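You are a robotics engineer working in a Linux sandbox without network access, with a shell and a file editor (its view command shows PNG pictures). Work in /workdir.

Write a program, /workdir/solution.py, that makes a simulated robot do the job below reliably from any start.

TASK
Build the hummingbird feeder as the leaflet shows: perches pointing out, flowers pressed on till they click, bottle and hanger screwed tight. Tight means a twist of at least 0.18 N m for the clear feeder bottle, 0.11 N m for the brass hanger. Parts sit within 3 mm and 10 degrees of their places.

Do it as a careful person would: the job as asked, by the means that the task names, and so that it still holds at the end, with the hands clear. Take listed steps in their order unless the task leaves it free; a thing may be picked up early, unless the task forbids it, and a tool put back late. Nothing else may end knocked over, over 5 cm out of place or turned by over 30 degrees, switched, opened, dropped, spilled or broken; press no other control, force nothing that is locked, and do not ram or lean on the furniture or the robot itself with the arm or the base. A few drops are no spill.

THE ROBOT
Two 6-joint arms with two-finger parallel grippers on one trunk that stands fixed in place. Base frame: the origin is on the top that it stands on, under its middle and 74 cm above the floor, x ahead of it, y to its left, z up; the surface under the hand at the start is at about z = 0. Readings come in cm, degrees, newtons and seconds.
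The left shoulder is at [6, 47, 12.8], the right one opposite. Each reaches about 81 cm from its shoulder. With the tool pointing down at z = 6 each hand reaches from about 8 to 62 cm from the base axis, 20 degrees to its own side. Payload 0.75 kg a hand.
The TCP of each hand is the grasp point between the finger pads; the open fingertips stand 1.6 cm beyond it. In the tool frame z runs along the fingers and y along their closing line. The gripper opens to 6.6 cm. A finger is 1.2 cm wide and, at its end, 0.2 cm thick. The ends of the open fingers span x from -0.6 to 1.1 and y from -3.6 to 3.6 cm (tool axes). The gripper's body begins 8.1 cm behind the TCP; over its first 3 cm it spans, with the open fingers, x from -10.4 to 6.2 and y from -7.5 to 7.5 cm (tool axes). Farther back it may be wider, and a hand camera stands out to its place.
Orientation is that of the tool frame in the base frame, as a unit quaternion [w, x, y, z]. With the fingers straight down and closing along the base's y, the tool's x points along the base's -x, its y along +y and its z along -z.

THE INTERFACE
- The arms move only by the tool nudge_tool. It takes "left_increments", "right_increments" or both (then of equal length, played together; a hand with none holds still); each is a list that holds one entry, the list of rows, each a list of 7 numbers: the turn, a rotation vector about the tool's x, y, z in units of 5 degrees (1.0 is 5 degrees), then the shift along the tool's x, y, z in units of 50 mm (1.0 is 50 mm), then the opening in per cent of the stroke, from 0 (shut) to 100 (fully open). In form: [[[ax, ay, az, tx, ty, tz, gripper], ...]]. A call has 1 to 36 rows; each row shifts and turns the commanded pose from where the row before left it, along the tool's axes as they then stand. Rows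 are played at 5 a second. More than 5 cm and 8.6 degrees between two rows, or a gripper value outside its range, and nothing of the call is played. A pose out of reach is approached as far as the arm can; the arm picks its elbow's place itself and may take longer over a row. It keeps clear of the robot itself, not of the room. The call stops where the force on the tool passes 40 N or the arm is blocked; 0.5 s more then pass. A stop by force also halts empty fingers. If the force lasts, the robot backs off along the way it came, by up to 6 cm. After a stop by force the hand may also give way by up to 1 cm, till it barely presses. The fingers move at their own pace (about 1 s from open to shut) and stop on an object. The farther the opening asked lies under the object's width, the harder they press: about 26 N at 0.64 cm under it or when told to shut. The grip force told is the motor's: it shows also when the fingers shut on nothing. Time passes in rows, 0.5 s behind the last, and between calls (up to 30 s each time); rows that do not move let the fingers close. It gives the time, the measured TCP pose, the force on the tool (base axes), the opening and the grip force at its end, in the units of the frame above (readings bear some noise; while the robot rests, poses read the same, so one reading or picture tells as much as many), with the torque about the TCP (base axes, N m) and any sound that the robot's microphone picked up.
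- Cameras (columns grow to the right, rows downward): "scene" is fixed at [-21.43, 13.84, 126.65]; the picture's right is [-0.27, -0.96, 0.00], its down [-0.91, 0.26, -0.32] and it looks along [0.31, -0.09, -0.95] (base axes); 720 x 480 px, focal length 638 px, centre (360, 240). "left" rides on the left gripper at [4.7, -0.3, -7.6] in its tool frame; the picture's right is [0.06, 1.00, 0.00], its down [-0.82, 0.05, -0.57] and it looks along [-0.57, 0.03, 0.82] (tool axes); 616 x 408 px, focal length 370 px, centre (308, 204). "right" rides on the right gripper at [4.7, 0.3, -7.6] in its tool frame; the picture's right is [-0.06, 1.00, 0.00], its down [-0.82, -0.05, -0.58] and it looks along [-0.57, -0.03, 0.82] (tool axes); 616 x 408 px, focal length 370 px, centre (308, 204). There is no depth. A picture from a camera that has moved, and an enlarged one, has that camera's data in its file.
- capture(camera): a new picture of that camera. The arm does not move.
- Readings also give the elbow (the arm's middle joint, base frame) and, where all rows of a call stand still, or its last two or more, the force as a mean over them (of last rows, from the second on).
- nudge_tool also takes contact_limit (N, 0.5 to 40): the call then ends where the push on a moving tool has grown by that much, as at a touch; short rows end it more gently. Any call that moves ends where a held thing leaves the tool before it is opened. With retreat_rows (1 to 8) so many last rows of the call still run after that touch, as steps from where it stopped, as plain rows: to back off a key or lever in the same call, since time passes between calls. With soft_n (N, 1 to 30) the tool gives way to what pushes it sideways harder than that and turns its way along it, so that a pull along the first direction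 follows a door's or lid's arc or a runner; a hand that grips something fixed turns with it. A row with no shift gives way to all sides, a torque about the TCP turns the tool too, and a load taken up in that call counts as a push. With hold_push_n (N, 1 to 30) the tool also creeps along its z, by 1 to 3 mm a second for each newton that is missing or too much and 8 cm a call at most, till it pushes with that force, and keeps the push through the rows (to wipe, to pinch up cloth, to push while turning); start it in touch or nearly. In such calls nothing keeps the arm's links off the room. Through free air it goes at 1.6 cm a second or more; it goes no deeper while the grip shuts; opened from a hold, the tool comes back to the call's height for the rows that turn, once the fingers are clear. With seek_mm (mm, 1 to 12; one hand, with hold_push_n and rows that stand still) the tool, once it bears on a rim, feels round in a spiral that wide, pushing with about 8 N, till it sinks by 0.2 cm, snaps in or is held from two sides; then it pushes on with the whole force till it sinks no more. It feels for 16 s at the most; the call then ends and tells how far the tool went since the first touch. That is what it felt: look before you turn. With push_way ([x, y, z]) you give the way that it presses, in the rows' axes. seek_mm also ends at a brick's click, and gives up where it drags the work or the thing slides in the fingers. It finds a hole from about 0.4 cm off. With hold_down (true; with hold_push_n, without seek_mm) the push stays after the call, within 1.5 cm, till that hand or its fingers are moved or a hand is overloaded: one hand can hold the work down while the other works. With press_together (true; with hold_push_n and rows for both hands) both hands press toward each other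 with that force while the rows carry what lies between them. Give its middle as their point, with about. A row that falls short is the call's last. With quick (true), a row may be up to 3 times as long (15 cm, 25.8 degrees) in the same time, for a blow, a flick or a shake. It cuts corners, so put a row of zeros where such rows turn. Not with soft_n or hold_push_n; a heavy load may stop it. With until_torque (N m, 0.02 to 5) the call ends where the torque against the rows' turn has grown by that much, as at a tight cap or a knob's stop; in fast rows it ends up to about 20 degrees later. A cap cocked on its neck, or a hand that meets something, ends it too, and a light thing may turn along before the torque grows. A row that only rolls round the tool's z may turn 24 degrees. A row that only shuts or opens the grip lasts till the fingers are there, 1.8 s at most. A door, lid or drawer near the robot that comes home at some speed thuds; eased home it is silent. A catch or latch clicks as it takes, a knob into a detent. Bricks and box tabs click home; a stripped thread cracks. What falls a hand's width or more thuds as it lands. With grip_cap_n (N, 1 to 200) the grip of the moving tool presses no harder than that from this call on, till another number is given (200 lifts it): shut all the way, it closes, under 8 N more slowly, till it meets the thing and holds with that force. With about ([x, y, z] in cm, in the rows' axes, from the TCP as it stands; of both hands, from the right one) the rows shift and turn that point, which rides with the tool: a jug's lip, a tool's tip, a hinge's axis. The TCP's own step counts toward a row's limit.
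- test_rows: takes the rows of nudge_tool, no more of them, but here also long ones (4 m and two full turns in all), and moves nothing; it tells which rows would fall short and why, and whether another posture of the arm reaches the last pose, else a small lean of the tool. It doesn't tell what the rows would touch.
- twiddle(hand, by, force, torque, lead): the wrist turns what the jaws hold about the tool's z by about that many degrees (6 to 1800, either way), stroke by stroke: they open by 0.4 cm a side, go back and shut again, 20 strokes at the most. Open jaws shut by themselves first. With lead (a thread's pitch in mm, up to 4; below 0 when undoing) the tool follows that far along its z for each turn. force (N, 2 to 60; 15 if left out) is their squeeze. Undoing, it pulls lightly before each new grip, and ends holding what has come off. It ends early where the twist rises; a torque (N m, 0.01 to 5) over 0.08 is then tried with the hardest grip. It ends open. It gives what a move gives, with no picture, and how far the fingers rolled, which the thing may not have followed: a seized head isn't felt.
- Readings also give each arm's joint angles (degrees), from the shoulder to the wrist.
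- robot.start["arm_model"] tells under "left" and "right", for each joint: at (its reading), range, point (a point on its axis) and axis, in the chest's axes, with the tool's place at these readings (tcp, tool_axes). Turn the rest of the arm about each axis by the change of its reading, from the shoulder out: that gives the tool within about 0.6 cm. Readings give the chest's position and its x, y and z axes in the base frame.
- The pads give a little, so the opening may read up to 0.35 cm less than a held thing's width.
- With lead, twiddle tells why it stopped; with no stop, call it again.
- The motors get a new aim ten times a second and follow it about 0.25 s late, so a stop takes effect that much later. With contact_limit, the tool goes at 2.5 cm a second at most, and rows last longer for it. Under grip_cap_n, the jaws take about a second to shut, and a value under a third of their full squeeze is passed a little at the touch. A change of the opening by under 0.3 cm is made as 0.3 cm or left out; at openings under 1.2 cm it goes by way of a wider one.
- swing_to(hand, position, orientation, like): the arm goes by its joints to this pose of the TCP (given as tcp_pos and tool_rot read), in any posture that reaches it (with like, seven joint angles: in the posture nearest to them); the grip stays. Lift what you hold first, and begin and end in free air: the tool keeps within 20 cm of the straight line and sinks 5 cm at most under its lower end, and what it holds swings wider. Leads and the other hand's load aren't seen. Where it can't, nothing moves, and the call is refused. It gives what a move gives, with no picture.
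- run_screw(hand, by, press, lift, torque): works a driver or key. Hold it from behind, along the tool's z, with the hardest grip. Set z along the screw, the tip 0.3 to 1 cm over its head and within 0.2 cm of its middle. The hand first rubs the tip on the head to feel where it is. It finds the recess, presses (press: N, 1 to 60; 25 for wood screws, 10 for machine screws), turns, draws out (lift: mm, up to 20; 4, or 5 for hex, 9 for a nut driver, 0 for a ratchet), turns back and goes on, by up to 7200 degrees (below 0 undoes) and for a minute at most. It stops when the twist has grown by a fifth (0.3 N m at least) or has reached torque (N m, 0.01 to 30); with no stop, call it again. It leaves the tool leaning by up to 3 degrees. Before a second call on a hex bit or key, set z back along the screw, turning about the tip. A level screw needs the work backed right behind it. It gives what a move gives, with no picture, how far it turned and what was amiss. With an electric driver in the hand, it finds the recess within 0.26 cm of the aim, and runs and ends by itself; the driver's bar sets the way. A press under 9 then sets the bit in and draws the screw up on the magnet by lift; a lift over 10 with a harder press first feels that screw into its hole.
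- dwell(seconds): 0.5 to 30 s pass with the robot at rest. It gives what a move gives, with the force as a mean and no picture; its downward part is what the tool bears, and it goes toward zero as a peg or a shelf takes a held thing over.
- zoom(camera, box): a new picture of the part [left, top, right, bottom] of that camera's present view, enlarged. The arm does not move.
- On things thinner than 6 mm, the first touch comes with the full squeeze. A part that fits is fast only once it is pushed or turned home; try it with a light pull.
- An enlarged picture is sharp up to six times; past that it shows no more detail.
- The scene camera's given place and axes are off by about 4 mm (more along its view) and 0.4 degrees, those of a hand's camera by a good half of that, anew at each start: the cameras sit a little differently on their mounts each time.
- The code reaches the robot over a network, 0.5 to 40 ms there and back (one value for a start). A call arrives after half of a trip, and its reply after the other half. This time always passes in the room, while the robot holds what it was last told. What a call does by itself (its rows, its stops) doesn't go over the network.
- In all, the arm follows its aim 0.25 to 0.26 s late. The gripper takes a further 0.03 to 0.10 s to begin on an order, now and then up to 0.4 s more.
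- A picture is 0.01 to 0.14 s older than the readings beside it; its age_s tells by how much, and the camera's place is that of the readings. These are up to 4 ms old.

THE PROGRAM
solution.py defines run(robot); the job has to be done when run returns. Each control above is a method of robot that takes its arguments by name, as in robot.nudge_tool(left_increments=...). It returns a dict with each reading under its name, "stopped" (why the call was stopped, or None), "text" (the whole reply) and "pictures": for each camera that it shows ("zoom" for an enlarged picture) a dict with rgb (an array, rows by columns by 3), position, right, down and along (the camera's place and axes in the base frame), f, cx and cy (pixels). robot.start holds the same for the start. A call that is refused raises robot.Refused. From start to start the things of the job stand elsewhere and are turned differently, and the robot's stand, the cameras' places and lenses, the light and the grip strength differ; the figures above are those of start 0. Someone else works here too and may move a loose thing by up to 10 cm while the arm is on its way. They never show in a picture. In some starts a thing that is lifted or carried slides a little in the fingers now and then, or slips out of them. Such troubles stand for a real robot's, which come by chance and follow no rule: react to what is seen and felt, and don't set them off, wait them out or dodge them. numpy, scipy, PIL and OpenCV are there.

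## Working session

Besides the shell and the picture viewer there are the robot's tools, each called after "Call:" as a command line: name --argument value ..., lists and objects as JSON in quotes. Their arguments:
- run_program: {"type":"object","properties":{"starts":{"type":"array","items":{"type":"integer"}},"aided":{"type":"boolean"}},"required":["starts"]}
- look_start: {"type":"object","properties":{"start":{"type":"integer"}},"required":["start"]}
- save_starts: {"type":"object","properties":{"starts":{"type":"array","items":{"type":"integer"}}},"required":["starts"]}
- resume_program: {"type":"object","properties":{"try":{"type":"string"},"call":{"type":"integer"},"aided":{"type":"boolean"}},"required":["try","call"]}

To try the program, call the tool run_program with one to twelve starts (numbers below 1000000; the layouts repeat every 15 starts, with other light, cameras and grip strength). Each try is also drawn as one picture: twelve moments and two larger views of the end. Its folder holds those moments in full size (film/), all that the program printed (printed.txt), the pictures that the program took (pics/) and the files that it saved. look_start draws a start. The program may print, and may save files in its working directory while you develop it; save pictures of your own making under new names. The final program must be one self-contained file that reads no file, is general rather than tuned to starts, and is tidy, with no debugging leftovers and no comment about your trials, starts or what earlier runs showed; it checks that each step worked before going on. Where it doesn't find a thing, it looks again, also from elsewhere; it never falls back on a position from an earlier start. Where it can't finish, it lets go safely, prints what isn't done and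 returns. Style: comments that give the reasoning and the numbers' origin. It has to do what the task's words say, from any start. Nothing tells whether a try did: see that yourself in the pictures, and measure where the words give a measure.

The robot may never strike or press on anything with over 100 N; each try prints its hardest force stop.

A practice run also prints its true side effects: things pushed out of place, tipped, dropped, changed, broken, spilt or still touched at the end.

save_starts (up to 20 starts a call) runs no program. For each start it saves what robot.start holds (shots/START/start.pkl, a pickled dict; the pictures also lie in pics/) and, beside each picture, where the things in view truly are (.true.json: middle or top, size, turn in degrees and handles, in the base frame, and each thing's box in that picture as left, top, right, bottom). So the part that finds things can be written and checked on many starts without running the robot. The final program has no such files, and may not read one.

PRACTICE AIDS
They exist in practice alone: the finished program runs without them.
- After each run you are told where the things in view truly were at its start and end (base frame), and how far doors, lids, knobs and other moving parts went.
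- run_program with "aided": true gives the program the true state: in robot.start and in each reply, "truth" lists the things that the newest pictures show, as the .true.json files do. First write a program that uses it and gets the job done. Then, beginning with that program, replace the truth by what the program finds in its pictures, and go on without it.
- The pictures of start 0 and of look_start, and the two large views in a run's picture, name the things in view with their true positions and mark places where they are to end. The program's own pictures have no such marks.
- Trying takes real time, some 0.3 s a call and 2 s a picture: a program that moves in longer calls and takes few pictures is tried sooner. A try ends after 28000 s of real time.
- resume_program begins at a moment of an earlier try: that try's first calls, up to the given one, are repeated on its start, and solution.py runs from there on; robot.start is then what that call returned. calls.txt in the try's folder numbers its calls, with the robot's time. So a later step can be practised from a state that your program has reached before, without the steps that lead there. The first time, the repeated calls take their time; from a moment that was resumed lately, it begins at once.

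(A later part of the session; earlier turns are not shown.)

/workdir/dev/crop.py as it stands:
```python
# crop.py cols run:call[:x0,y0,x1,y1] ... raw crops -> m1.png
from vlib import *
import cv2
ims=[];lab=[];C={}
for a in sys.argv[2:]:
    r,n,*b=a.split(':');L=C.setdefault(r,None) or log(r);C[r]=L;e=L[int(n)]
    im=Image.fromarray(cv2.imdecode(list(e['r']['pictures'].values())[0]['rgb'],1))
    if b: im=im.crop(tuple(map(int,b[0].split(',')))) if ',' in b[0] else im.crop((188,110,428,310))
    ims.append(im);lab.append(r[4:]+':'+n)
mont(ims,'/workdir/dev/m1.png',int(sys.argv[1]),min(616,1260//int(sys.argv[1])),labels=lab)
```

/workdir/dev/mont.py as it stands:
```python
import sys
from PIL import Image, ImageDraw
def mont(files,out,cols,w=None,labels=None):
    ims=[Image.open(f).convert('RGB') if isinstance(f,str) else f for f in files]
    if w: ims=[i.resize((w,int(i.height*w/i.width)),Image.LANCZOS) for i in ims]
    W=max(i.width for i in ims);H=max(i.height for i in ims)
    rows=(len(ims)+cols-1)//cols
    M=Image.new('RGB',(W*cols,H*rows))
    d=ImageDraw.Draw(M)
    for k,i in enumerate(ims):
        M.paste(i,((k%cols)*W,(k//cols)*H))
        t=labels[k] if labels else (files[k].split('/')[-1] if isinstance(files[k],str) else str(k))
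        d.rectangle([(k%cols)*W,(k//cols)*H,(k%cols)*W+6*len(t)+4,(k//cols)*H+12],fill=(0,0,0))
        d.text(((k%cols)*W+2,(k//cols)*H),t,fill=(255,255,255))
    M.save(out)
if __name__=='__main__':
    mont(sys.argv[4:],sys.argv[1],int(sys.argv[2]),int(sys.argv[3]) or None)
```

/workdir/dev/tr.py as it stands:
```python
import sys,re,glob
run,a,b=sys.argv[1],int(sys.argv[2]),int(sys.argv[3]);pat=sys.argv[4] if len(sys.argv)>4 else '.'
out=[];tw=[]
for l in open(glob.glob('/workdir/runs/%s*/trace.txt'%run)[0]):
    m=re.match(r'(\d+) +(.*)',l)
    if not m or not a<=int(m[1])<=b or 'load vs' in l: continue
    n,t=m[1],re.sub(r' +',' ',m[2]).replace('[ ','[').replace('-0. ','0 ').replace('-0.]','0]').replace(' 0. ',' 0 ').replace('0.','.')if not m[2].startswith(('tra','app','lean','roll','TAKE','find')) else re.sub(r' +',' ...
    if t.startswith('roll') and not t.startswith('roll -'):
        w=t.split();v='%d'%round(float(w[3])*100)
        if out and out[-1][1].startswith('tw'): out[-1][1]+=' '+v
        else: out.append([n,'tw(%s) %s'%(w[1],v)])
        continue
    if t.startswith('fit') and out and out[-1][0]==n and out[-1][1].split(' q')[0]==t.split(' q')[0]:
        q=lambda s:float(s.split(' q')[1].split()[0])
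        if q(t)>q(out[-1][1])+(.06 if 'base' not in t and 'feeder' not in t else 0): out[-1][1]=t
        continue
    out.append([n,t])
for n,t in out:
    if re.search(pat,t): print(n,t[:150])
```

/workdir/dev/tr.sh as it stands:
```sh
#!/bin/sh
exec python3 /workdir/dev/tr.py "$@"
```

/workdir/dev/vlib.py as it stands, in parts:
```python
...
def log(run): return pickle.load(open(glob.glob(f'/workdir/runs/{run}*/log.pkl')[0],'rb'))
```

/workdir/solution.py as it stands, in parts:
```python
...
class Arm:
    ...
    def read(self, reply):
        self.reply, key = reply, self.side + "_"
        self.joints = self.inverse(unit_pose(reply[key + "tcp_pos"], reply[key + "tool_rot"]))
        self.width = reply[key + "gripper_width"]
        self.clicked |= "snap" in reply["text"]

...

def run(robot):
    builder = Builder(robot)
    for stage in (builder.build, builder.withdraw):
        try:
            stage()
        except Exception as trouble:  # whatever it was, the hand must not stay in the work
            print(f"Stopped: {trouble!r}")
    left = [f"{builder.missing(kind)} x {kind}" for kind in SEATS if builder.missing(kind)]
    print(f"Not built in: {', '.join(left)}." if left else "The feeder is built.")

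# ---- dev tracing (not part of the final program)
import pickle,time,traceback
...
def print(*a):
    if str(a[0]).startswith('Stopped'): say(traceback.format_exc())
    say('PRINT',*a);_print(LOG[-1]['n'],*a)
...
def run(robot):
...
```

View /workdir/dev/m1.png

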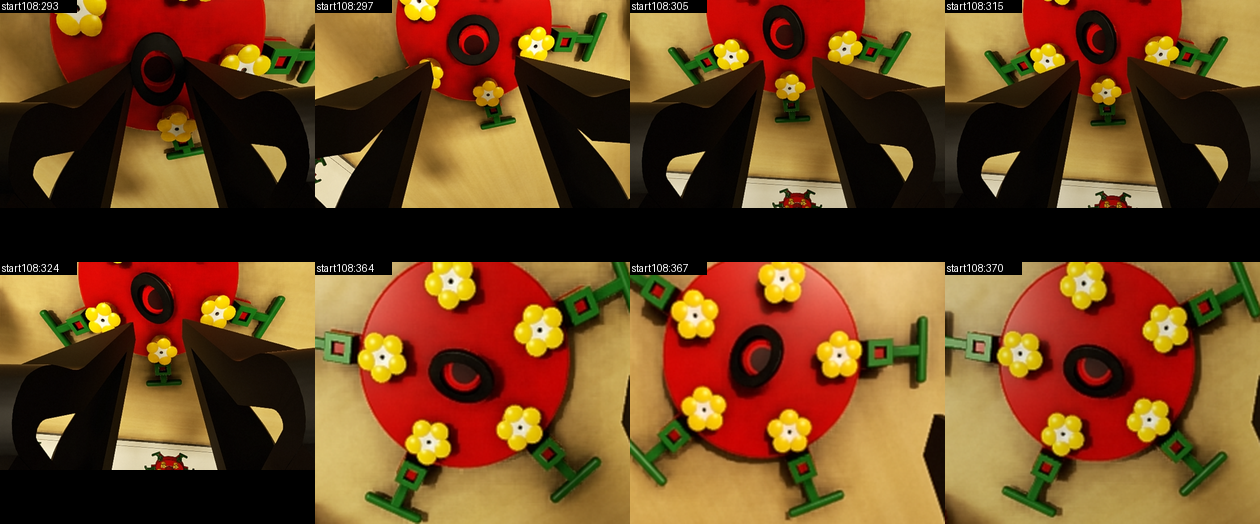

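```bash
cd /workdir; ls -t dev | head -30 | tr '\n' ' '; ls runs | tail -32 | tr '\n' ' '; for r in 028 029 030; do for d in runs/${r}_*; do echo "== $d"; head -c 1500 $d/printed.txt; done; done; python3 - <<'E'
s=open('/workdir/runs/030_start13/solution.py').read();i=s.index('def run(robot)');j=s.index('# ---- dev tracing');print(s[i:j][420:])
E
```

```text
m1.png t7.py t6.py t5.py t3.py t4.py t2.pkl t2.py xt.py e5.py trace.py xg.py e4.py seatstat.py e3.py fits.py e2.py crop.py t1.py e1.py tr.py tr.sh replay.py late.py ed.py g9.py o2.py g8.py g7.py geofit.py 025_start1 025_start3 026_start10 026_start12 026_start13 026_start14 026_start2 026_start5 026_start6 026_start8 027_start13 028_start13 028_start28 029_start13 029_start28 030_start13 030_start28 031_start13 031_start4 031_start5 031_start6 031_start8 031_start9 032_start13 033_start100 033_start101 033_start102 033_start104 033_start105 033_start106 033_start108 033_start111 == runs/028_start13
['he gasket is out of reach', 'he gasket is out of reach', 'he gasket is out of reach', 'he gasket is out of reach', 'he gasket is out of reach', 'he gasket is out of reach', 'he gasket is out of reach', 'he gasket is out of reach', 'he gasket is out of reach']
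116 Not built in: 5 x perch, 5 x flower, 1 x gasket, 1 x bottle, 1 x cup, 1 x hanger.
== runs/028_start28
['he gasket is out of reach', 'he gasket is out of reach', 'he gasket is out of reach', 'he gasket is out of reach', 'he gasket is out of reach', 'he gasket is out of reach', 'he gasket is out of reach', 'he gasket is out of reach', 'he gasket is out of reach']
117 Not built in: 5 x perch, 5 x flower, 1 x gasket, 1 x bottle, 1 x cup, 1 x hanger.
== runs/029_start13
on.py", line 1656, in build
    s.let_go(A);seen=s.see_seated(A.look(),R.built[-1]);h=z(A);out.append('%.1f%s'%(h,'' if seen is None else '+'))
                                                          ~^^^
  File "solution.py", line 1650, in z
    t=[t for t in A.robot.capture(camera=A.side)['truth'] if t['name']=='black gasket'];return t[0]['middle'][2] if t else -1
                                                                                               ~~~~^^^^^^^^^^
KeyError: 'middle'

== runs/029_start28
on.py", line 1656, in build
    s.let_go(A);seen=s.see_seated(A.look(),R.built[-1]);h=z(A);out.append('%.1f%s'%(h,'' if seen is None else '+'))
                                                          ~^^^
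  File "solution.py", line 1650, in z
    t=[t for t in A.robot.capture(camera=A.side)['truth'] if t['name']=='black gasket'];return t[0]['middle'][2] if t else -1
                                                                                               ~~~~^^^^^^^^^^
KeyError: 'middle'

== runs/030_start13
['3.4/24 2.4/0+ ', '3.4/24 2.4/0+ e is now the measured one', '2.4/0 2.4/0+ ', '2.4/0 2.4/0+ e is now the measured one', '3.4/22 2.4/0+ ', '3.4/22 2.4/0+ e is now the measured one', '3.4/23 2.4/0+ ', '3.4/23 2.4/0+ e is now the measured one', '2.4/0 2.4/0+ ', '2.4/0 2.4/0+ e is now the measured one', '2.4/0 2.4/0+ ', '2.4/0 2.4/0+ e is now the measured one', 'no gasket is to be found', 'no gasket is to be found']
675 Not built in: 5 x perch, 5 x flower, 1 x gasket, 1 x bottle, 1 x cup, 1 x hanger.
== runs/030_start28
['3.5/40 3.5/39 3.5/37 3.4/24 2.4/0+ ', '3.5/40 3.5/39 3.5/37 3.4/24 2.4/0+ e is now the measured one', '2.4/0+ ', '2.4/0+ e is now the measured one', '3.3/21 2.4/0+ ', '3.3/21 2.4/0+ e is now the measured one', 'no gasket is to be found', 'no gasket is to be found', 'no gasket is to be found', 'no gasket is to be found', 'no gasket is to be found']
511 Not built in: 5 x perch, 5 x flower, 1 x gasket, 1 x bottle, 1 x cup, 1 x hanger.
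 feeder is built.")

def build(s):
    s.get_bearings();s.prepare(PARTS[2:]);R=s.room;out=[]
    def z(A):
        t=[t for t in A.robot.capture(camera=A.side)['truth'] if t['name']=='black gasket'];return (t[0]['centre'][2],t[0]['tilt']) if t else (-1,0)
    for k in range(8):
        try:
            o=''
            for _ in range(7):
                s.add('gasket')
                if R.built: h=z(s.busy);o+='%.1f/%d%s '%(*h,'+' if R.built[-1].fast else '')
                if R.built and R.built[-1].fast: break
            out.append(o);A=s.busy
            R.built.pop();g=grip_pose('gasket',0);F=A.hand@inv(g);F=upright(*R.base.frame[:2,3],2.53,yaw_of(F));A.opening=4.4
            s.move(A,raised(F@g,2.5));A.approach(F@g,.1,2);s.close(A,'gasket',F,g);s.move(A,raised(A.goal,4),pace=1)
            if not s.holds(A): out.append('stuck');A.load=None;R.built.append(Thing('gasket',SEATS['gasket'][0][0]));continue
            s.lay_aside(A)
        except Trouble as e: out.append(o+str(e)[-25:]);R.built=[];s.recover()
    _print(out)
Builder.build=build
```

```bash
cd /workdir/dev; cat > t1.py <<'E'
from vlib import *
for run in ('030_start13','030_start28'):
    L=log(run);last=None
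    for e in L:
        T={t['name']:t for t in e['r'].get('truth',[])}
        if 'black gasket' in T and 'feeder base' in T and e['call']=='capture':
            g,b=T['black gasket'],T['feeder base']
            if last is None: print(g,b)
            a=np.radians(b.get('turn',b.get('yaw',0)));ax=np.array(b['centre'][:2])+.55*np.array([-np.sin(a),np.cos(a)])
            d=np.array(g['centre'][:2])-ax;last=1
            if np.hypot(*d)<2 and g['centre'][2]<5: print(e['n'],d.round(2),g['centre'][2],g['tilt'],end=' | ')
    print()
E
python3 t1.py | cut -c1-2500
```

```text
{'name': 'black gasket', 'centre': [8.1, -8.1, 2.0], 'size': [3.8, 3.8, 0.4], 'yaw': -81.0, 'tilt': 0, 'foot_top_z': [1.8, 2.2]} {'name': 'feeder base', 'centre': [14.4, 5.9, 2.0], 'size': [16.3, 15.5, 4.0], 'yaw': -89.0, 'tilt': 0, 'foot_top_z': [0.0, 4.0]}Traceback (most recent call last):
  File "/workdir/dev/t1.py", line 9, in <module>
    a=np.radians(b.get('turn',b.get('yaw',0)));ax=np.array(b['centre'][:2])+.55*np.array([-np.sin(a),np.cos(a)])
      ^^
NameError: name 'np' is not defined
```

```bash
cd /workdir/dev; sed -i '1a import numpy as np' t1.py; sed -i 's/if last is None: print(g,b)/pass/' t1.py; python3 t1.py | cut -c1-2000; cat vlib.py
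```

```text
83 [ 0.05 -0.01] 4.5 0 | 87 [ 0.05 -0.01] 3.4 24 | 88 [ 0.05 -0.01] 3.4 24 | 90 [ 0.05 -0.01] 3.4 24 | 96 [-0.05 -0.01] 2.4 0 | 97 [-0.05 -0.01] 2.4 0 | 108 [-0.05 -0.01] 2.4 0 | 111 [-0.05 -0.01] 2.4 0 | 116 [-0.05 -0.01] 2.4 0 | 118 [-0.05 -0.01] 2.4 0 | 120 [-0.05 -0.01] 2.4 0 | 122 [-0.05 -0.01] 2.4 0 | 124 [-0.05 -0.01] 2.4 0 | 126 [-0.05 -0.01] 2.4 0 | 129 [-0.05 -0.01] 2.4 0 | 131 [-0.05 -0.01] 2.4 0 | 133 [-0.05 -0.01] 2.4 0 | 135 [-0.05 -0.01] 2.4 0 | 137 [-0.05 -0.01] 2.4 0 | 139 [-0.05 -0.01] 2.4 0 | 142 [-0.05 -0.01] 2.4 0 | 144 [-0.05 -0.01] 2.4 0 | 147 [-0.05 -0.01] 2.4 0 | 152 [-0.05 -0.01] 2.4 0 | 154 [-0.05 -0.01] 2.4 0 | 156 [-0.05 -0.01] 2.4 0 | 158 [-0.05 -0.01] 2.4 0 | 160 [-0.05 -0.01] 2.4 0 | 162 [-0.05 -0.01] 2.4 0 | 165 [-0.05 -0.01] 2.4 0 | 167 [-0.05 -0.01] 2.4 0 | 169 [-0.05 -0.01] 2.4 0 | 171 [-0.05 -0.01] 2.4 0 | 173 [-0.05 -0.01] 2.4 0 | 175 [-0.05 -0.01] 2.4 0 | 178 [-0.05 -0.01] 2.4 0 | 179 [-0.05 -0.01] 2.4 0 | 181 [-0.05 -0.01] 2.4 0 | 188 [-0.05 -0.01] 2.4 0 | 189 [-0.05 -0.01] 2.4 0 | 199 [-0.05 -0.01] 3.4 22 | 201 [-0.05 -0.01] 3.4 22 | 206 [-0.05 -0.01] 3.4 22 | 208 [-0.05 -0.01] 3.4 22 | 210 [-0.05 -0.01] 3.4 22 | 212 [-0.05 -0.01] 3.4 22 | 216 [-0.05 -0.01] 3.4 22 | 219 [-0.05 -0.01] 3.4 22 | 221 [-0.05 -0.01] 3.4 22 | 223 [-0.05 -0.01] 3.4 22 | 225 [-0.05 -0.01] 3.4 22 | 227 [-0.05 -0.01] 3.4 22 | 229 [-0.05 -0.01] 3.4 22 | 232 [-0.05 -0.01] 3.4 22 | 234 [-0.05 -0.01] 3.4 22 | 237 [-0.05 -0.01] 3.4 22 | 242 [-0.05 -0.01] 3.4 22 | 244 [-0.05 -0.01] 3.4 22 | 246 [-0.05 -0.01] 3.4 22 | 248 [-0.05 -0.01] 3.4 22 | 250 [-0.05 -0.01] 3.4 22 | 252 [-0.05 -0.01] 3.4 22 | 255 [-0.05 -0.01] 3.4 22 | 257 [-0.05 -0.01] 3.4 22 | 259 [-0.05 -0.01] 3.4 22 | 261 [-0.05 -0.01] 3.4 22 | 263 [-0.05 -0.01] 3.4 22 | 265 [-0.05 -0.01] 3.4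 22 | 268 [-0.05 -0.01] 3.4 22 | 269 [-0.05 -0.01] 3.4 22 | 271 [-0.05 -0.01] 3.4 22 | 277 [0.05 0.09] 2.4 0 | 278 [0.05 0.09] 2.4 0 | 287 [ 0.05 -0.01] 3.4 23 | 290 [ 0.05 -0.01] 3.4 23 | 295 [ 0.05 -0.01] 3.4 23
83 [-0.05 -0.2 ] 4.8 3 | 87 [-0.05 -0.2 ] 3.5 40 | 88 [-0.05 -0.2 ] 3.5 40 | 90 [-0.05 -0.2 ] 3.5 40 | 98 [ 0.15 -0.2 ] 3.5 39 | 99 [ 0.15 -0.2 ] 3.5 39 | 101 [ 0.15 -0.2 ] 3.5 39 | 107 [ 0.15 -0.1 ] 3.5 37 | 108 [ 0.15 -0.1 ] 3.5 37 | 110 [ 0.15 -0.1 ] 3.5 37 | 118 [0.05 0.  ] 3.4 24 | 119 [0.05 0.  ] 3.4 24 | 121 [0.05 0.  ] 3.4 24 | 129 [-0.05  0.1 ] 2.4 0 | 130 [-0.05  0.1 ] 2.4 0 | 163 [-0.05 -0.1 ] 4.5 0 | 167 [0.05 0.1 ] 2.4 0 | 168 [0.05 0.1 ] 2.4 0 | 179 [-0.05  0.1 ] 3.3 21 | 182 [-0.05  0.1 ] 3.3 21 | 187 [-0.05  0.1 ] 3.3 21 | 189 [-0.05  0.1 ] 3.3 21 | 191 [-0.05  0.1 ] 3.3 21 | 193 [-0.05  0.1 ] 3.3 21 | 195 [-0.05  0.1 ] 3.3 21 | 197 [-0.05  0.1 ] 3.3 21 | 200 [-0.05  0.1 ] 3.3 21 | 202 [-0.05  0.1 ] 3.3 21 | 204 [-0.05  0.1 ] 3.3 21 | 206 [-0.05  0.1 ] 3.3 21 | 208 [-0.05  0.1 ] 3.3 21 | 210 [-0.05  0.1 ] 3.3 21 | 213 [-0.05  0.1 ] 3.3 21 | 215 [-0.05  0.1 ] 3.3 21 | 218 [-0.05  0.1 ] 3.3 21 | 223 [-0.05  0.1 ] 3.3 21 | 225 [-0.05  0.1 ] 3.3 21 | 227 [-0.05  0.1 ] 3.3 21 | 229 [-0.05  0.1 ] 3.3 21 | 231 [-0.05  0.1 ] 3.3 21 | 233 [-0.05  0.1 ] 3.3 21 | 236 [-0.05  0.1 ] 3.3 21 | 238 [-0.05  0.1 ] 3.3 21 | 240 [-0.05  0.1 ] 3.3 21 | 242 [-0.05  0.1 ] 3.3 21 | 244 [-0.05  0.1 ] 3.3 21 | 246 [-0.05  0.1 ] 3.3 21 | 249 [-0.05  0.1 ] 3.3 21 | 250 [-0.05  0.1 ] 3.3 21 | 252 [-0.05  0.1 ] 3.3 21 | 260 [0.05 0.1 ] 2.4 0 | 261 [0.05 0.1 ] 2.4 0 | 271 [ 0.25 -0.3 ] 3.6 41 | 274 [ 0.25 -0.3 ] 3.6 41 | 279 [ 0.25 -0.3 ] 3.6 41 | 283 [ 0.25 -0.3 ] 3.6 41 | 285 [ 0.25 -0.3 ] 3.6 41 | 289 [ 0.25 -0.3 ] 3.6 41 | 292 [ 0.25 -0.3 ] 3.6 41 | 294 [ 0.25 -0.3 ] 3.6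 41 | 296 [ 0.25 -0.3 ] 3.6 41 | 298 [ 0.25 -0.3 ] 3.6 41 | 300 [ 0.25 -0.3 ] 3.6 41 | 302 [ 0.25 -0.3 ] 3.6 41 | 305 [ 0.25 -0.3 ] 3.6 41 | 307 [ 0.25 -0.3 ] 3.6 41 | 310 [ 0.25 -0.3 ] 3.6 41 | 315 [ 0.25 -0.3 ] 3.6 41 | 319 [ 0.25 -0.3 ] 3.6 41 | 321 [ 0.25 -0.3 ] 3.6 41 | 325 [ 0.25 -0.3 ] 3.6 41 | 328 [ 0.25 -0.3 ] 3.6 41 | 330 [ 0.25 -0.3 ] 3.6 41 | 332 [ 0.25 -0.3 ] 3.6 41 | 334 [ 0.25 -0.3 ] 3.6 41 | 336
import pickle,sys,glob
sys.path.insert(0,'/workdir/dev')
from mont import mont
from PIL import Image
def load(*names,g=None):
    for n in names:
        f=glob.glob(f'/workdir/src/{n}*.py')[0]; exec(compile(open(f).read(),f,'exec'),g)
    g['np'].set_printoptions(precision=2,suppress=True,linewidth=170)
def overlay(g,view,solids,frame,others=(),scale=2,crop=True,pad=25,img=None,size=None):
    cv2=g['cv2'];np=g['np']
    o=g['Outline'](view,solids,frame,others,3.0);sh,su=o.match(view,2.5)
    im=np.clip(view.rgb,0,255).astype(np.uint8)
    x0=y0=0
    if crop and len(o.pixels):
        x0,y0=np.maximum(o.pixels.min(0)-pad,0).astype(int);x1,y1=(o.pixels.max(0)+pad).astype(int);im=im[y0:y1,x0:x1]
    if size: scale=min(size[0]/im.shape[1],size[1]/im.shape[0])
    im=cv2.resize(im,None,fx=scale,fy=scale,interpolation=cv2.INTER_CUBIC) if img is None else np.array(img)
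    for p,s,u,f in zip(o.pixels,sh,su,o.faint):
        q=((p-[x0,y0]+.5)*scale-.5)*16
        col=((0,255,255) if not f else (80,140,255)) if u>.3 and abs(s)<1.2 else (255,255,255) if not f else (255,0,255)
        cv2.circle(im,(int(q[0]),int(q[1])),14,col,-1,cv2.LINE_AA,4)
    return Image.fromarray(im)
def log(run): return pickle.load(open(glob.glob(f'/workdir/runs/{run}*/log.pkl')[0],'rb'))
```

```bash
cd /workdir; dev/tr.sh 033_start100 45 45 | cut -c1-170 | tail -9; dev/tr.sh 033_start100 76 96 | grep -v "ADD"| cut -c1-130;  dev/tr.sh 033_start100 150 580 | grep "TAKE\|SHIFT\|PRINT\|SEARCH\|find" | cut -c1-130 | head -30
```

```text
45 find perch (18.5 23.1) (38.2 26.2) (22.1 41.0) (27.0 21.8) (20.5 29.7)
45 find flower (-0.2 9.8) (4.1 20.7) (10.0 34.5) (8.9 24.4) (3.7 26.0)
45 find gasket (9.1 -10.1 up)
45 fit rest q.72 [.7 2.4 -.2 0 0 -13.2]
45 find bottle (17.8 -19.6)
45 find cup (9.8 -21.8)
45 find hanger (-1.3 -23.8)
45 ADD perch cpu 36
45 TAKE perch left [20.5 29.66] pitch 10
77 approach x2 p[15.3 14.4 5.3] e[0.3 -0.3 -0.6] F[0.2 -0.5 4.5] w1.48
78 fit perch q.69 [. -.1 -.1 .2 -.1 .2]
78 fit base q.84 [.1 0 .2 0 0 -.1]
78 miss .06
79 lean 0 p[15.3 14.4 4.7] e[-0.2 0.2 1.1] F[0. -0.7 4.4] w1.48
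80 lean 4 p[15.3 14.1 4.3] e[0.5 -3.1 6.2] F[0.87 0.8 18.6 ] w1.48
82 grip 2.8 w 2.79 .0
84 fit base q.88 [-1.2 -3.5 0 0 0 .4]
84 fit perch q.49 [-2.2 -.4 -4.7 .1 .1 1.7]
84 PRINT Trouble: the perch is not seen on its seat.
84 RECOVER
86 grip 2.8 w 2.79 .0
88 travel left p[16.4 6.4 23. ] e[-0.3 -1.2 -3.2] F[-1.8 8.7 -5.2] w6.58 yaw 90
89 fit base q.90 [-.2 0 -.2 0 0 -.4]
90 travel left p[14.9 15.9 7.9] e[-0.9 -0.4 3.3] F[2.2 -9.3 -1.2] w2.79 yaw 100
91 fit base q.56 [.4 -.4 0 0 0 .6]
91 fit perch q.51 [-2.3 -.4 -4.2 .1 .1 1.6]
94 approach x2 p[15.3 14.3 2.5] e[0.2 0.4 -0.4] F[0.8 -1.9 3.9] w2.79
95 grip 0 w 1.71 32.9
96 lean 4 p[15.1 14.6 2.4] e[-1.8 3.3 -5.6] F[0.34 -0.01 -1.37] w1.71
166 PRINT Trouble: the base is no longer where it was.
182 TAKE flower left [4.07 20.68] pitch 0
205 TAKE flower left [8.94 24.45] pitch 0
420 TAKE flower left [3.68 26.05] pitch 0
474 TAKE flower left [-0.19 9.78] pitch 30
578 PRINT Stopped: Trouble('the flower could not be built in')
579 PRINT Not built in: 2 x flower, 1 x gasket, 1 x bottle, 1 x cup, 1 x hanger.
```

View /workdir/runs/033_start100/film.png

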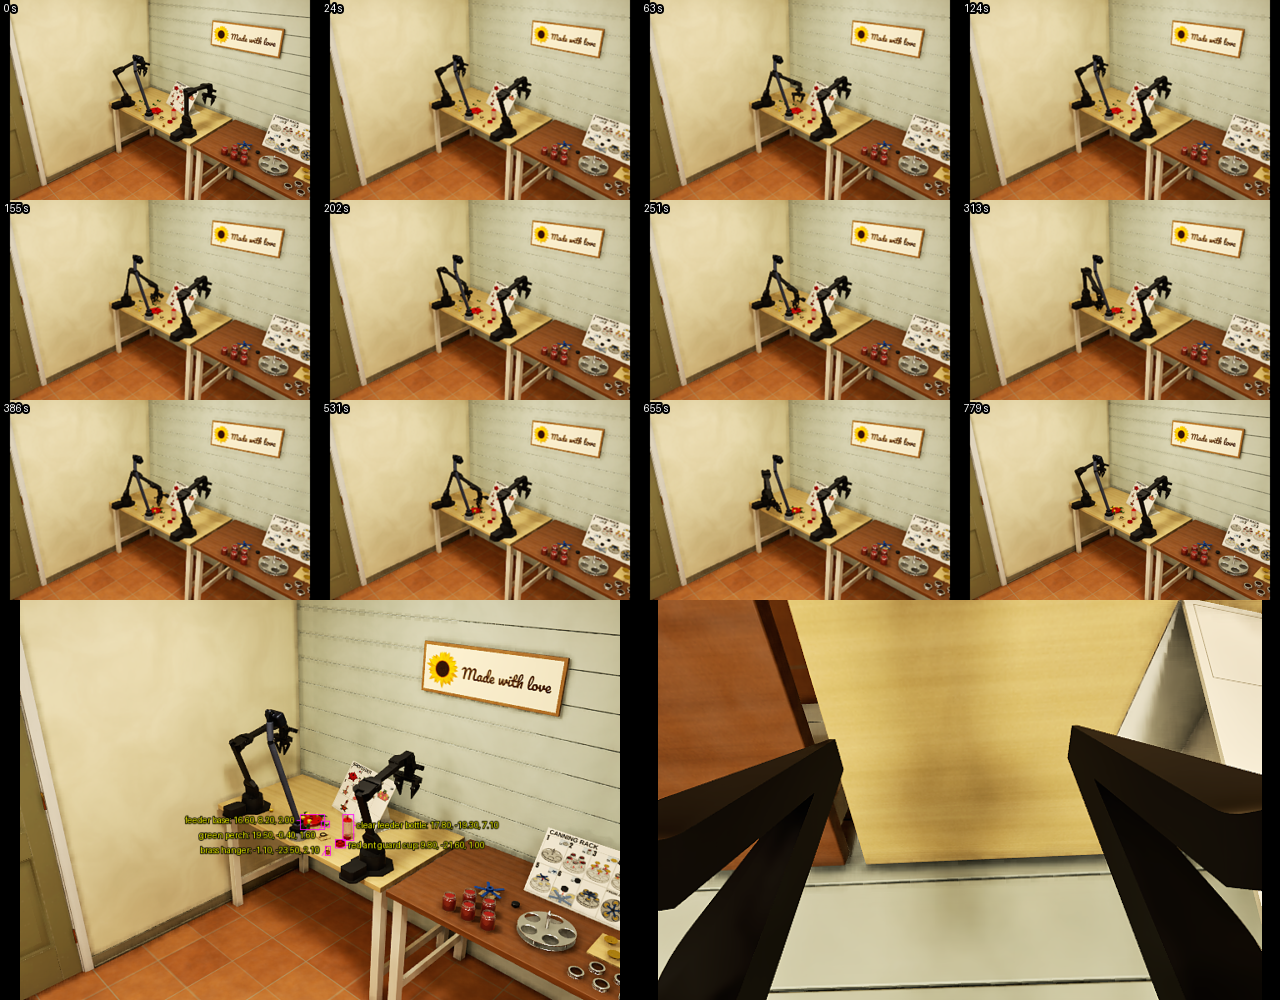

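```bash
cd /workdir; dev/tr.sh 033_start100 96 102 | grep -v "ADD"| cut -c1-130; dev/tr.sh 033_start100 214 250 | grep -v "ADD\|travel\|fit base"| cut -c1-130;  dev/tr.sh 033_start100 250 580 | grep "fit flower" | awk '{printf "%s:%s:%s ",$1,$4,$7}'; cd dev; python3 crop.py 4 033_start100:78 033_start100:84 033_start100:91 033_start100:100 033_start100:226 033_start100:237 033_start100:239 033_start100:249
```

```text
96 lean 4 p[15.1 14.6 2.4] e[-1.8 3.3 -5.6] F[0.34 -0.01 -1.37] w1.71
98 grip 2.8 w 2.81 .0
100 fit base q.60 [0 0 0 0 0 .1]
100 fit perch q.61 [-3.6 -.5 -3.9 .2 -.1 -.7]
100 TAKE perch left [18.45 23.06] pitch -10
101 travel left p[18.5 23.8 7.5] e[-0.3 -0.5 2.3] F[2.9 -5.5 -1.7] w3.61 yaw -93
102 fit perch q.84 [1.6 .3 .1 0 0 -.4]
214 fit flower q.89 [-.1 -.2 2.9 .4 -.7 0 ]
214 miss .19
216 approach x2 p[21.8 6.8 5.5] e[0.5 -0.2 0.4] F[0.4 -1.8 3.9] w2.40
217 fit flower q.87 [. 0 .1 .1 0 .2]
217 miss .26
218 approach x1 p[21.8 7.1 5.4] e[-0.3 0.2 -0.5] F[0.2 -0.8 3.7] w2.40
219 fit flower q.89 [. 0 .1 0 -.1 .2]
219 miss .02
220 lean 0 p[21.7 7.1 4.7] e[-0.9 -0.5 0.5] F[0.9 -1.8 4.7] w2.40
221 lean 4 p[21.7 7. 4.4] e[-0.7 -1.5 2.3] F[1.98 -3.46 13.36] w2.40
222 lean 10 p[21.7 7. 4.4] e[-0.8 -1.4 2.3] F[0.17 0.3 14.4 ] w2.40
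223 !! None heard: snap
223 lean 15 p[21.7 7. 4.3] e[-0.9 -0.9 1.5] F[2.51 -5.68 18.76] w2.40
225 grip 3.8 w 3.79 .0
227 fit flower q.96 [-1. -.4 2.7 .1 -.5 1.3]
229 fit flower q.91 [-.5 -.7 2.5 .2 -.3 .7]
231 approach x1 p[21.6 6.6 4.7] e[-0.1 0.2 -0.2] F[0.3 1.3 2.2] w3.79
232 grip 0 w 2.44 33.0
233 lean 4 p[21.6 6.6 4.7] e[-0.3 0. 2. ] F[-0.57 2.01 11.48] w2.44
235 grip 3.8 w 3.84 .1
237 fit flower q.93 [-.4 -.6 2.2 .2 -.3 1.1]
239 fit flower q.91 [-.5 -.7 2.2 .1 -.2 .7]
241 approach x1 p[21.6 6.6 4.8] e[0.2 0.2 0.8] F[1.4 -0.7 4.5] w3.84
242 grip 0 w 2.44 33.2
243 lean 4 p[21.6 6.6 4.7] e[-0.1 -0.1 2.8] F[1.06 -1.69 14.54] w2.44
245 grip 3.8 w 3.84 .0
247 fit flower q.91 [-.5 -.7 2.4 .2 -.2 .4]
249 fit flower q.91 [-.4 -.7 2.3 .2 -.3 .6]
257:q.89:2.2 259:q.91:2.1 267:q.89:2.1 269:q.92:2.1 277:q.92:2.3 279:q.90:2.2 289:q.88:2.2 291:q.92:2.2 299:q.89:2.2 301:q.92:2.2 311:q.91:2.2 313:q.92:2.4 321:q.90:2.3 323:q.91:2.2 331:q.89:2.4 333:q.91:2.4 343:q.91:2.2 345:q.91:2.4 353:q.90:2.1 355:q.90:2. 363:q.89:2.1 365:q.90:2.2 374:q.90:2.3 376:q.93:2.3 384:q.88:2.2 386:q.92:2.2 396:q.92:2.4 398:q.91:2.2 408:q.90:2.2 410:q.91:2.2 420:q.91:1.9 422:q.82:.1 427:q.84:.4 429:q.77:1.4 434:q.74:. 438:q.74:. 443:q.71:. 448:q.69:.1 451:q.76:.1 456:q.79:.4 461:q.79:.1 465:q.79:.1 474:q.88:1.4 476:q.82:-.1 481:q.76:-.3 484:q.83:.1 487:q.87:.1 490:q.88:.1 498:q.94:2.2 500:q.94:2.2 508:q.96:2.5 510:q.96:2.4 518:q.94:2.6 520:q.96:2.5 528:q.96:2.4 530:q.95:2.5 538:q.94:2.3 540:q.97:2.7 548:q.97:2.2 550:q.96:2.5 558:q.94:2.5 560:q.96:2.4 568:q.97:2.6 570:q.97:2.5 578:q.95:2.3 Traceback (most recent call last):
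  File "/workdir/dev/crop.py", line 7, in <module>
    im=Image.fromarray(cv2.imdecode(list(e['r']['pictures'].values())[0]['rgb'],1))
                                    ~~~~~~~~~~~~~~~~~~~~~~~~~~~~~~~~~^^^
IndexError: list index out of range
```

```bash
cd /workdir/dev; cat fits.py | head -30; python3 fits.py 033_start100 4 78 84 100 227; grep -m2 calib ../runs/033_start100/trace.txt | cut -c1-250
```

```text
# fits.py RUN cols call... : overlay of logged fits (call numbers); suffix r = raw picture
from vlib import *
import types
load('a','b','c','d','e','f','g','h','i',g=globals())
MODEL['held gasket']=SQUASHED[2];MODEL['feeder0']=MODEL['base']+[s.moved(f) for k in('perch','flower') for f in SEATS[k][0] for s in MODEL[k]];MODEL['feeder1']=MODEL['feeder0']+[s.moved(SEATS['bottle'][0][0]) for s in MODEL['bottle']]
def views(run):
    L=log(run);rob=types.SimpleNamespace(start=L[0]['r']);arms={s:Arm(rob,s) for s in('left','right')}
    def get(n):
        e=L[n];A=arms[e['kw']['camera']];A.__dict__.update(e['state']);p=dict(e['r']['pictures'][A.side]);p['rgb']=cv2.imdecode(p['rgb'],1)
        return View(p,A),e
    return L,get
if __name__=='__main__':
    L,get=views(sys.argv[1]);ims=[];lab=[]
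    for a in sys.argv[3:]:
        v,e=get(int(a.rstrip('r')));im=Image.fromarray(np.clip(v.rgb,0,255).astype(np.uint8));last={}
        for f in e.get('fits',[]): last[f[0]]=max(last.get(f[0],f),f,key=lambda f:f[5])
        for n,f,o,g,sp,q in last.values() if a[-1]!='r' else (): im=overlay(globals(),v,MODEL[n],f,[v.fingers]+[(MODEL[k],p) for k,p in o],scale=1,crop=False,img=im)
        ims.append(im);lab.append(a+' '+' '.join('%s %.2f'%(f[0],f[5]) for f in last.values()))
    mont(ims,'/workdir/dev/m1.png',int(sys.argv[2]),min(616,1260//int(sys.argv[2])),labels=lab)
28 calib [0.7 1.2 0.7 0.9 0.3] [16.26  6.41] [array([-0.1,  0.2, -1.3,  1.8,  1.5,  0.6]), array([-1.6, -1.6,  1.1,  0.8,  1. ,  1.3])]
45 calib [2.2 1.5 1.3 1.2 2.2 2.8 3.3 3.3 1.8 4.  1.1 1.  1.1] [16.67  6.8 ] [array([-0.6, -0. , -1.2,  1.8,  1.8,  0.9]), array([-0. , -0.3,  0.7,  1.3,  0.1,  4. ])]
```

View /workdir/dev/m1.png

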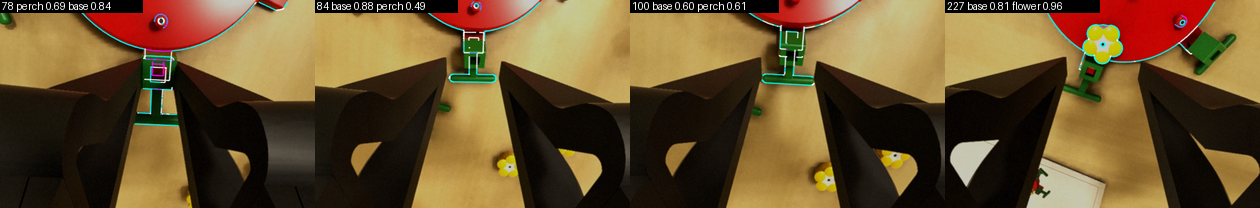

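```bash
cd /workdir/dev; python3 crop.py 4 033_start100:78:230,70,390,260 033_start100:84:230,10,390,200 033_start100:100:230,10,390,200 033_start100:227:200,10,360,200 033_start100:65:230,10,390,200 033_start111:63:230,10,390,200; grep -n "fit perch" ../runs/033_start111/trace.txt | head -6 | cut -c1-90
```

```text
65:48       fit perch q0.89 [-1.3  0.   0.2 -0.   0.  -0.1]
68:53       fit perch q0.87 [-0.  -0.1 -0.1 -0.  -0.1  0.3]
69:53       fit perch q0.81 [ 0.1 -0.2 -0.2  0.1 -0.2  0.5]
72:55       fit perch q0.73 [ 0.1 -0.1 -0.1  0.1  0.3  0.4]
73:55       fit perch q0.69 [ 1.  -0.1 -2.   0.  -0.5  0.4]
78:60       fit perch q0.80 [ 0.1 -0.  -0.1  0.   0.4  0.1]Traceback (most recent call last):
  File "/workdir/dev/crop.py", line 7, in <module>
    im=Image.fromarray(cv2.imdecode(list(e['r']['pictures'].values())[0]['rgb'],1))
                                    ~~~~~~~~~~~~~~~~~~~~~~~~~~~~~~~~~^^^
IndexError: list index out of range
```

```bash
cd /workdir/dev; python3 crop.py 4 033_start100:78:230,70,390,260 033_start100:84:230,10,390,200 033_start100:100:230,10,390,200 033_start100:227:180,10,340,200
```

```text
(no output)
```

View /workdir/dev/m1.png

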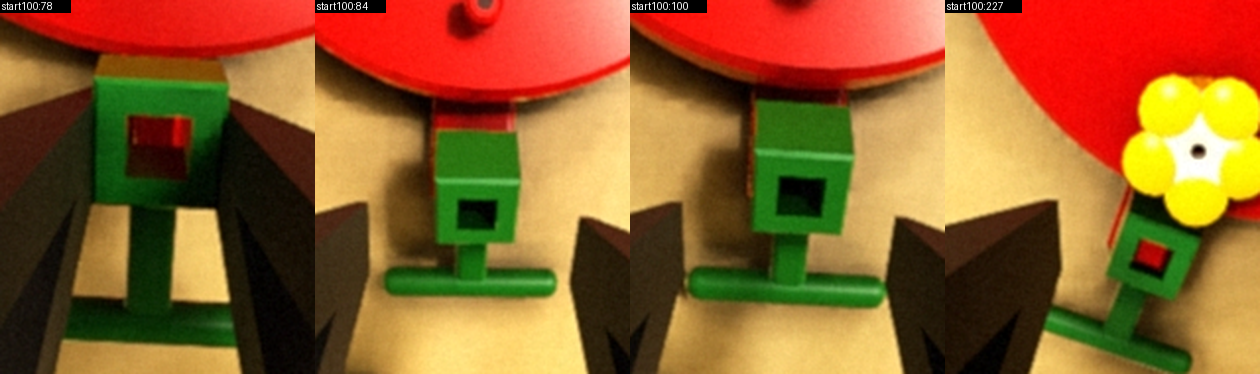

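```bash
cd /workdir; awk '$1>=46 && $1<=80' runs/033_start100/trace.txt | cut -c1-140 | grep -v "fit base"; cat dev/seatstat.py
```

```text
46    travel right p[ 30.1 -46.9  30.2] e[1.2 1.1 2.3] F[-5.3  0.2 -7.8] w6.60 yaw 0
47    travel left p[21.  28.5  7.3] e[1.5 1.1 1.3] F[ 1.4 -1.6  4.9] w3.60 yaw -74
48       fit perch q0.75 [ 1.8 -0.6  0.3  0.  -0.  -0.1]
50     approach x1 p[20.6 29.   2.4] e[-0.7 -0.3  0.8] F[ 1.1 -0.4  4.7] w3.60
51     grip 0 w 1.48 33.1
53       fit perch q0.67 [ 0.1  0.2  0.2 -0.1 -1.6 -0.3]
53       fit perch q0.70 [-0.8  0.   2.2  0.2 -0.6 -0. ]
53      load vs taken [ 0.1  0.2  0.2 -0.1 -1.6 -0.3]
54    travel left p[23.6 10.6  6.7] e[ 0.4  0.7 -3. ] F[-5.4  8.3 -0.8] w1.48 yaw 28
55       fit perch q0.70 [ 0.4  0.1  0.1  0.2 -1.   0. ]
55       fit perch q0.70 [ 0.8  0.1 -0.7  0.4 -1.5  0.1]
55      load vs taken [ 0.4  0.1  0.1  0.2 -1.   0. ]
55      miss 0.06
56     approach x1 p[23.6 10.5  4.8] e[ 0.5 -0.1  0.3] F[ 1.1 -1.8  4. ] w1.48
57       fit perch q0.82 [ 0.4  0.   0.1  0.2 -1.1  0.2]
57       fit perch q0.84 [ 0.3  0.1  0.4  0.3 -1.   0.2]
57      load vs taken [ 0.4  0.   0.1  0.2 -1.1  0.2]
57      miss 0.09
59     approach x2 p[23.6 10.6  4.8] e[ 0.1  0.1 -0.5] F[ 0.9 -0.5  4.4] w1.48
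60       fit perch q0.82 [ 0.4  0.1  0.1  0.2 -1.   0.1]
60       fit perch q0.83 [ 0.2  0.   0.6  0.3 -0.9  0.1]
60      load vs taken [ 0.4  0.1  0.1  0.2 -1.   0.1]
60      miss 0.04
61     lean 0 p[23.6 10.6  4. ] e[ 0.3 -0.  -0.3] F[ 0.6 -0.1  4.2] w1.48
62     lean 4 p[23.6 10.6  3.1] e[ 0.2 -0.1 -0.6] F[ 1.68 -2.93  7.41] w1.48
64     grip 2.8 w 2.77 0.1
66       fit perch q0.81 [ 0.4  1.  -2.1 -0.1  0.8  0.5]
66 ADD perch cpu 37
66  TAKE perch left [26.99 21.83] pitch 10
67    travel left p[27.2 20.5  7.3] e[-0.3  0.2  0.8] F[ 7.3 -8.7 -1.2] w3.58 yaw -78
68       fit perch q0.78 [ 1.4 -0.5 -0.  -0.  -0.  -0.5]
70     approach x1 p[27.1 21.2  2.3] e[ 0.4 -0.3  0.6] F[ 0.7 -1.3  4.5] w3.58
71     grip 0 w 1.5 33.5
73       fit perch q0.64 [ 0.   0.2  0.3 -0.2 -2.  -0. ]
73       fit perch q0.70 [-1.4 -0.   3.5  0.1 -0.2  0.4]
73      load vs taken [ 0.   0.2  0.3 -0.2 -2.  -0. ]
74    travel left p[15.4 14.7  7.1] e[0.2 0.5 1.3] F[ 3.1 -8.3 -1.8] w1.48 yaw 100
75       fit perch q0.58 [ 0.3  0.1  0.1  0.1 -1.3  0.2]
75       fit perch q0.65 [ 3.3  0.1 -6.   0.3 -4.6  0.4]
75      load vs taken [0. 0. 0. 0. 0. 0.]
75      miss 0.34
77     approach x2 p[15.3 14.4  5.3] e[ 0.3 -0.3 -0.6] F[ 0.2 -0.5  4.5] w1.48
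78       fit perch q0.69 [ 0.  -0.1 -0.1  0.2 -0.1  0.2]
78       fit perch q0.69 [ 0.2 -0.  -0.5  0.3 -0.3  0.1]
78      load vs taken [ 0.  -0.1 -0.1  0.2 -0.1  0.2]
78      miss 0.06
79     lean 0 p[15.3 14.4  4.7] e[-0.2  0.2  1.1] F[ 0.  -0.7  4.4] w1.48
80     lean 4 p[15.3 14.1  4.3] e[ 0.5 -3.1  6.2] F[ 0.87  0.8  18.6 ] w1.48
import re,glob,sys,numpy as np,collections
np.set_printoptions(precision=2,suppress=True)
S=collections.defaultdict(list)
for f in sum((glob.glob('/workdir/runs/%s*/trace.txt'%r) for r in sys.argv[1:]),[]):
    L=open(f).read().split('\n');by=collections.defaultdict(list)
    for l in L:
        m=re.match(r'(\d+) +fit (\w+) q([\d.]+) \[(.*)\]',l)
        if m: by[m[1]].append((m[2],float(m[3]),*map(float,m[4].split())))
    for n,v in by.items():
        if v[0][0].startswith(('base','feeder')) and not v[-1][0].startswith(('base','feeder','rest')):
            S[v[-1][0]].append(max((x for x in v if x[0]==v[-1][0]),key=lambda x:x[1])[1:])
for k,v in S.items():
    v=np.array(v);print(k,len(v),'q',np.percentile(v[:,0],[0,5,50]),'xy',np.percentile(np.hypot(v[:,1],v[:,2]),[50,95,100]),'z',np.percentile(v[:,3],[0,5,50,95,100]),'yaw',np.percentile(abs(v[:,6]),[50,95,100]))
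```

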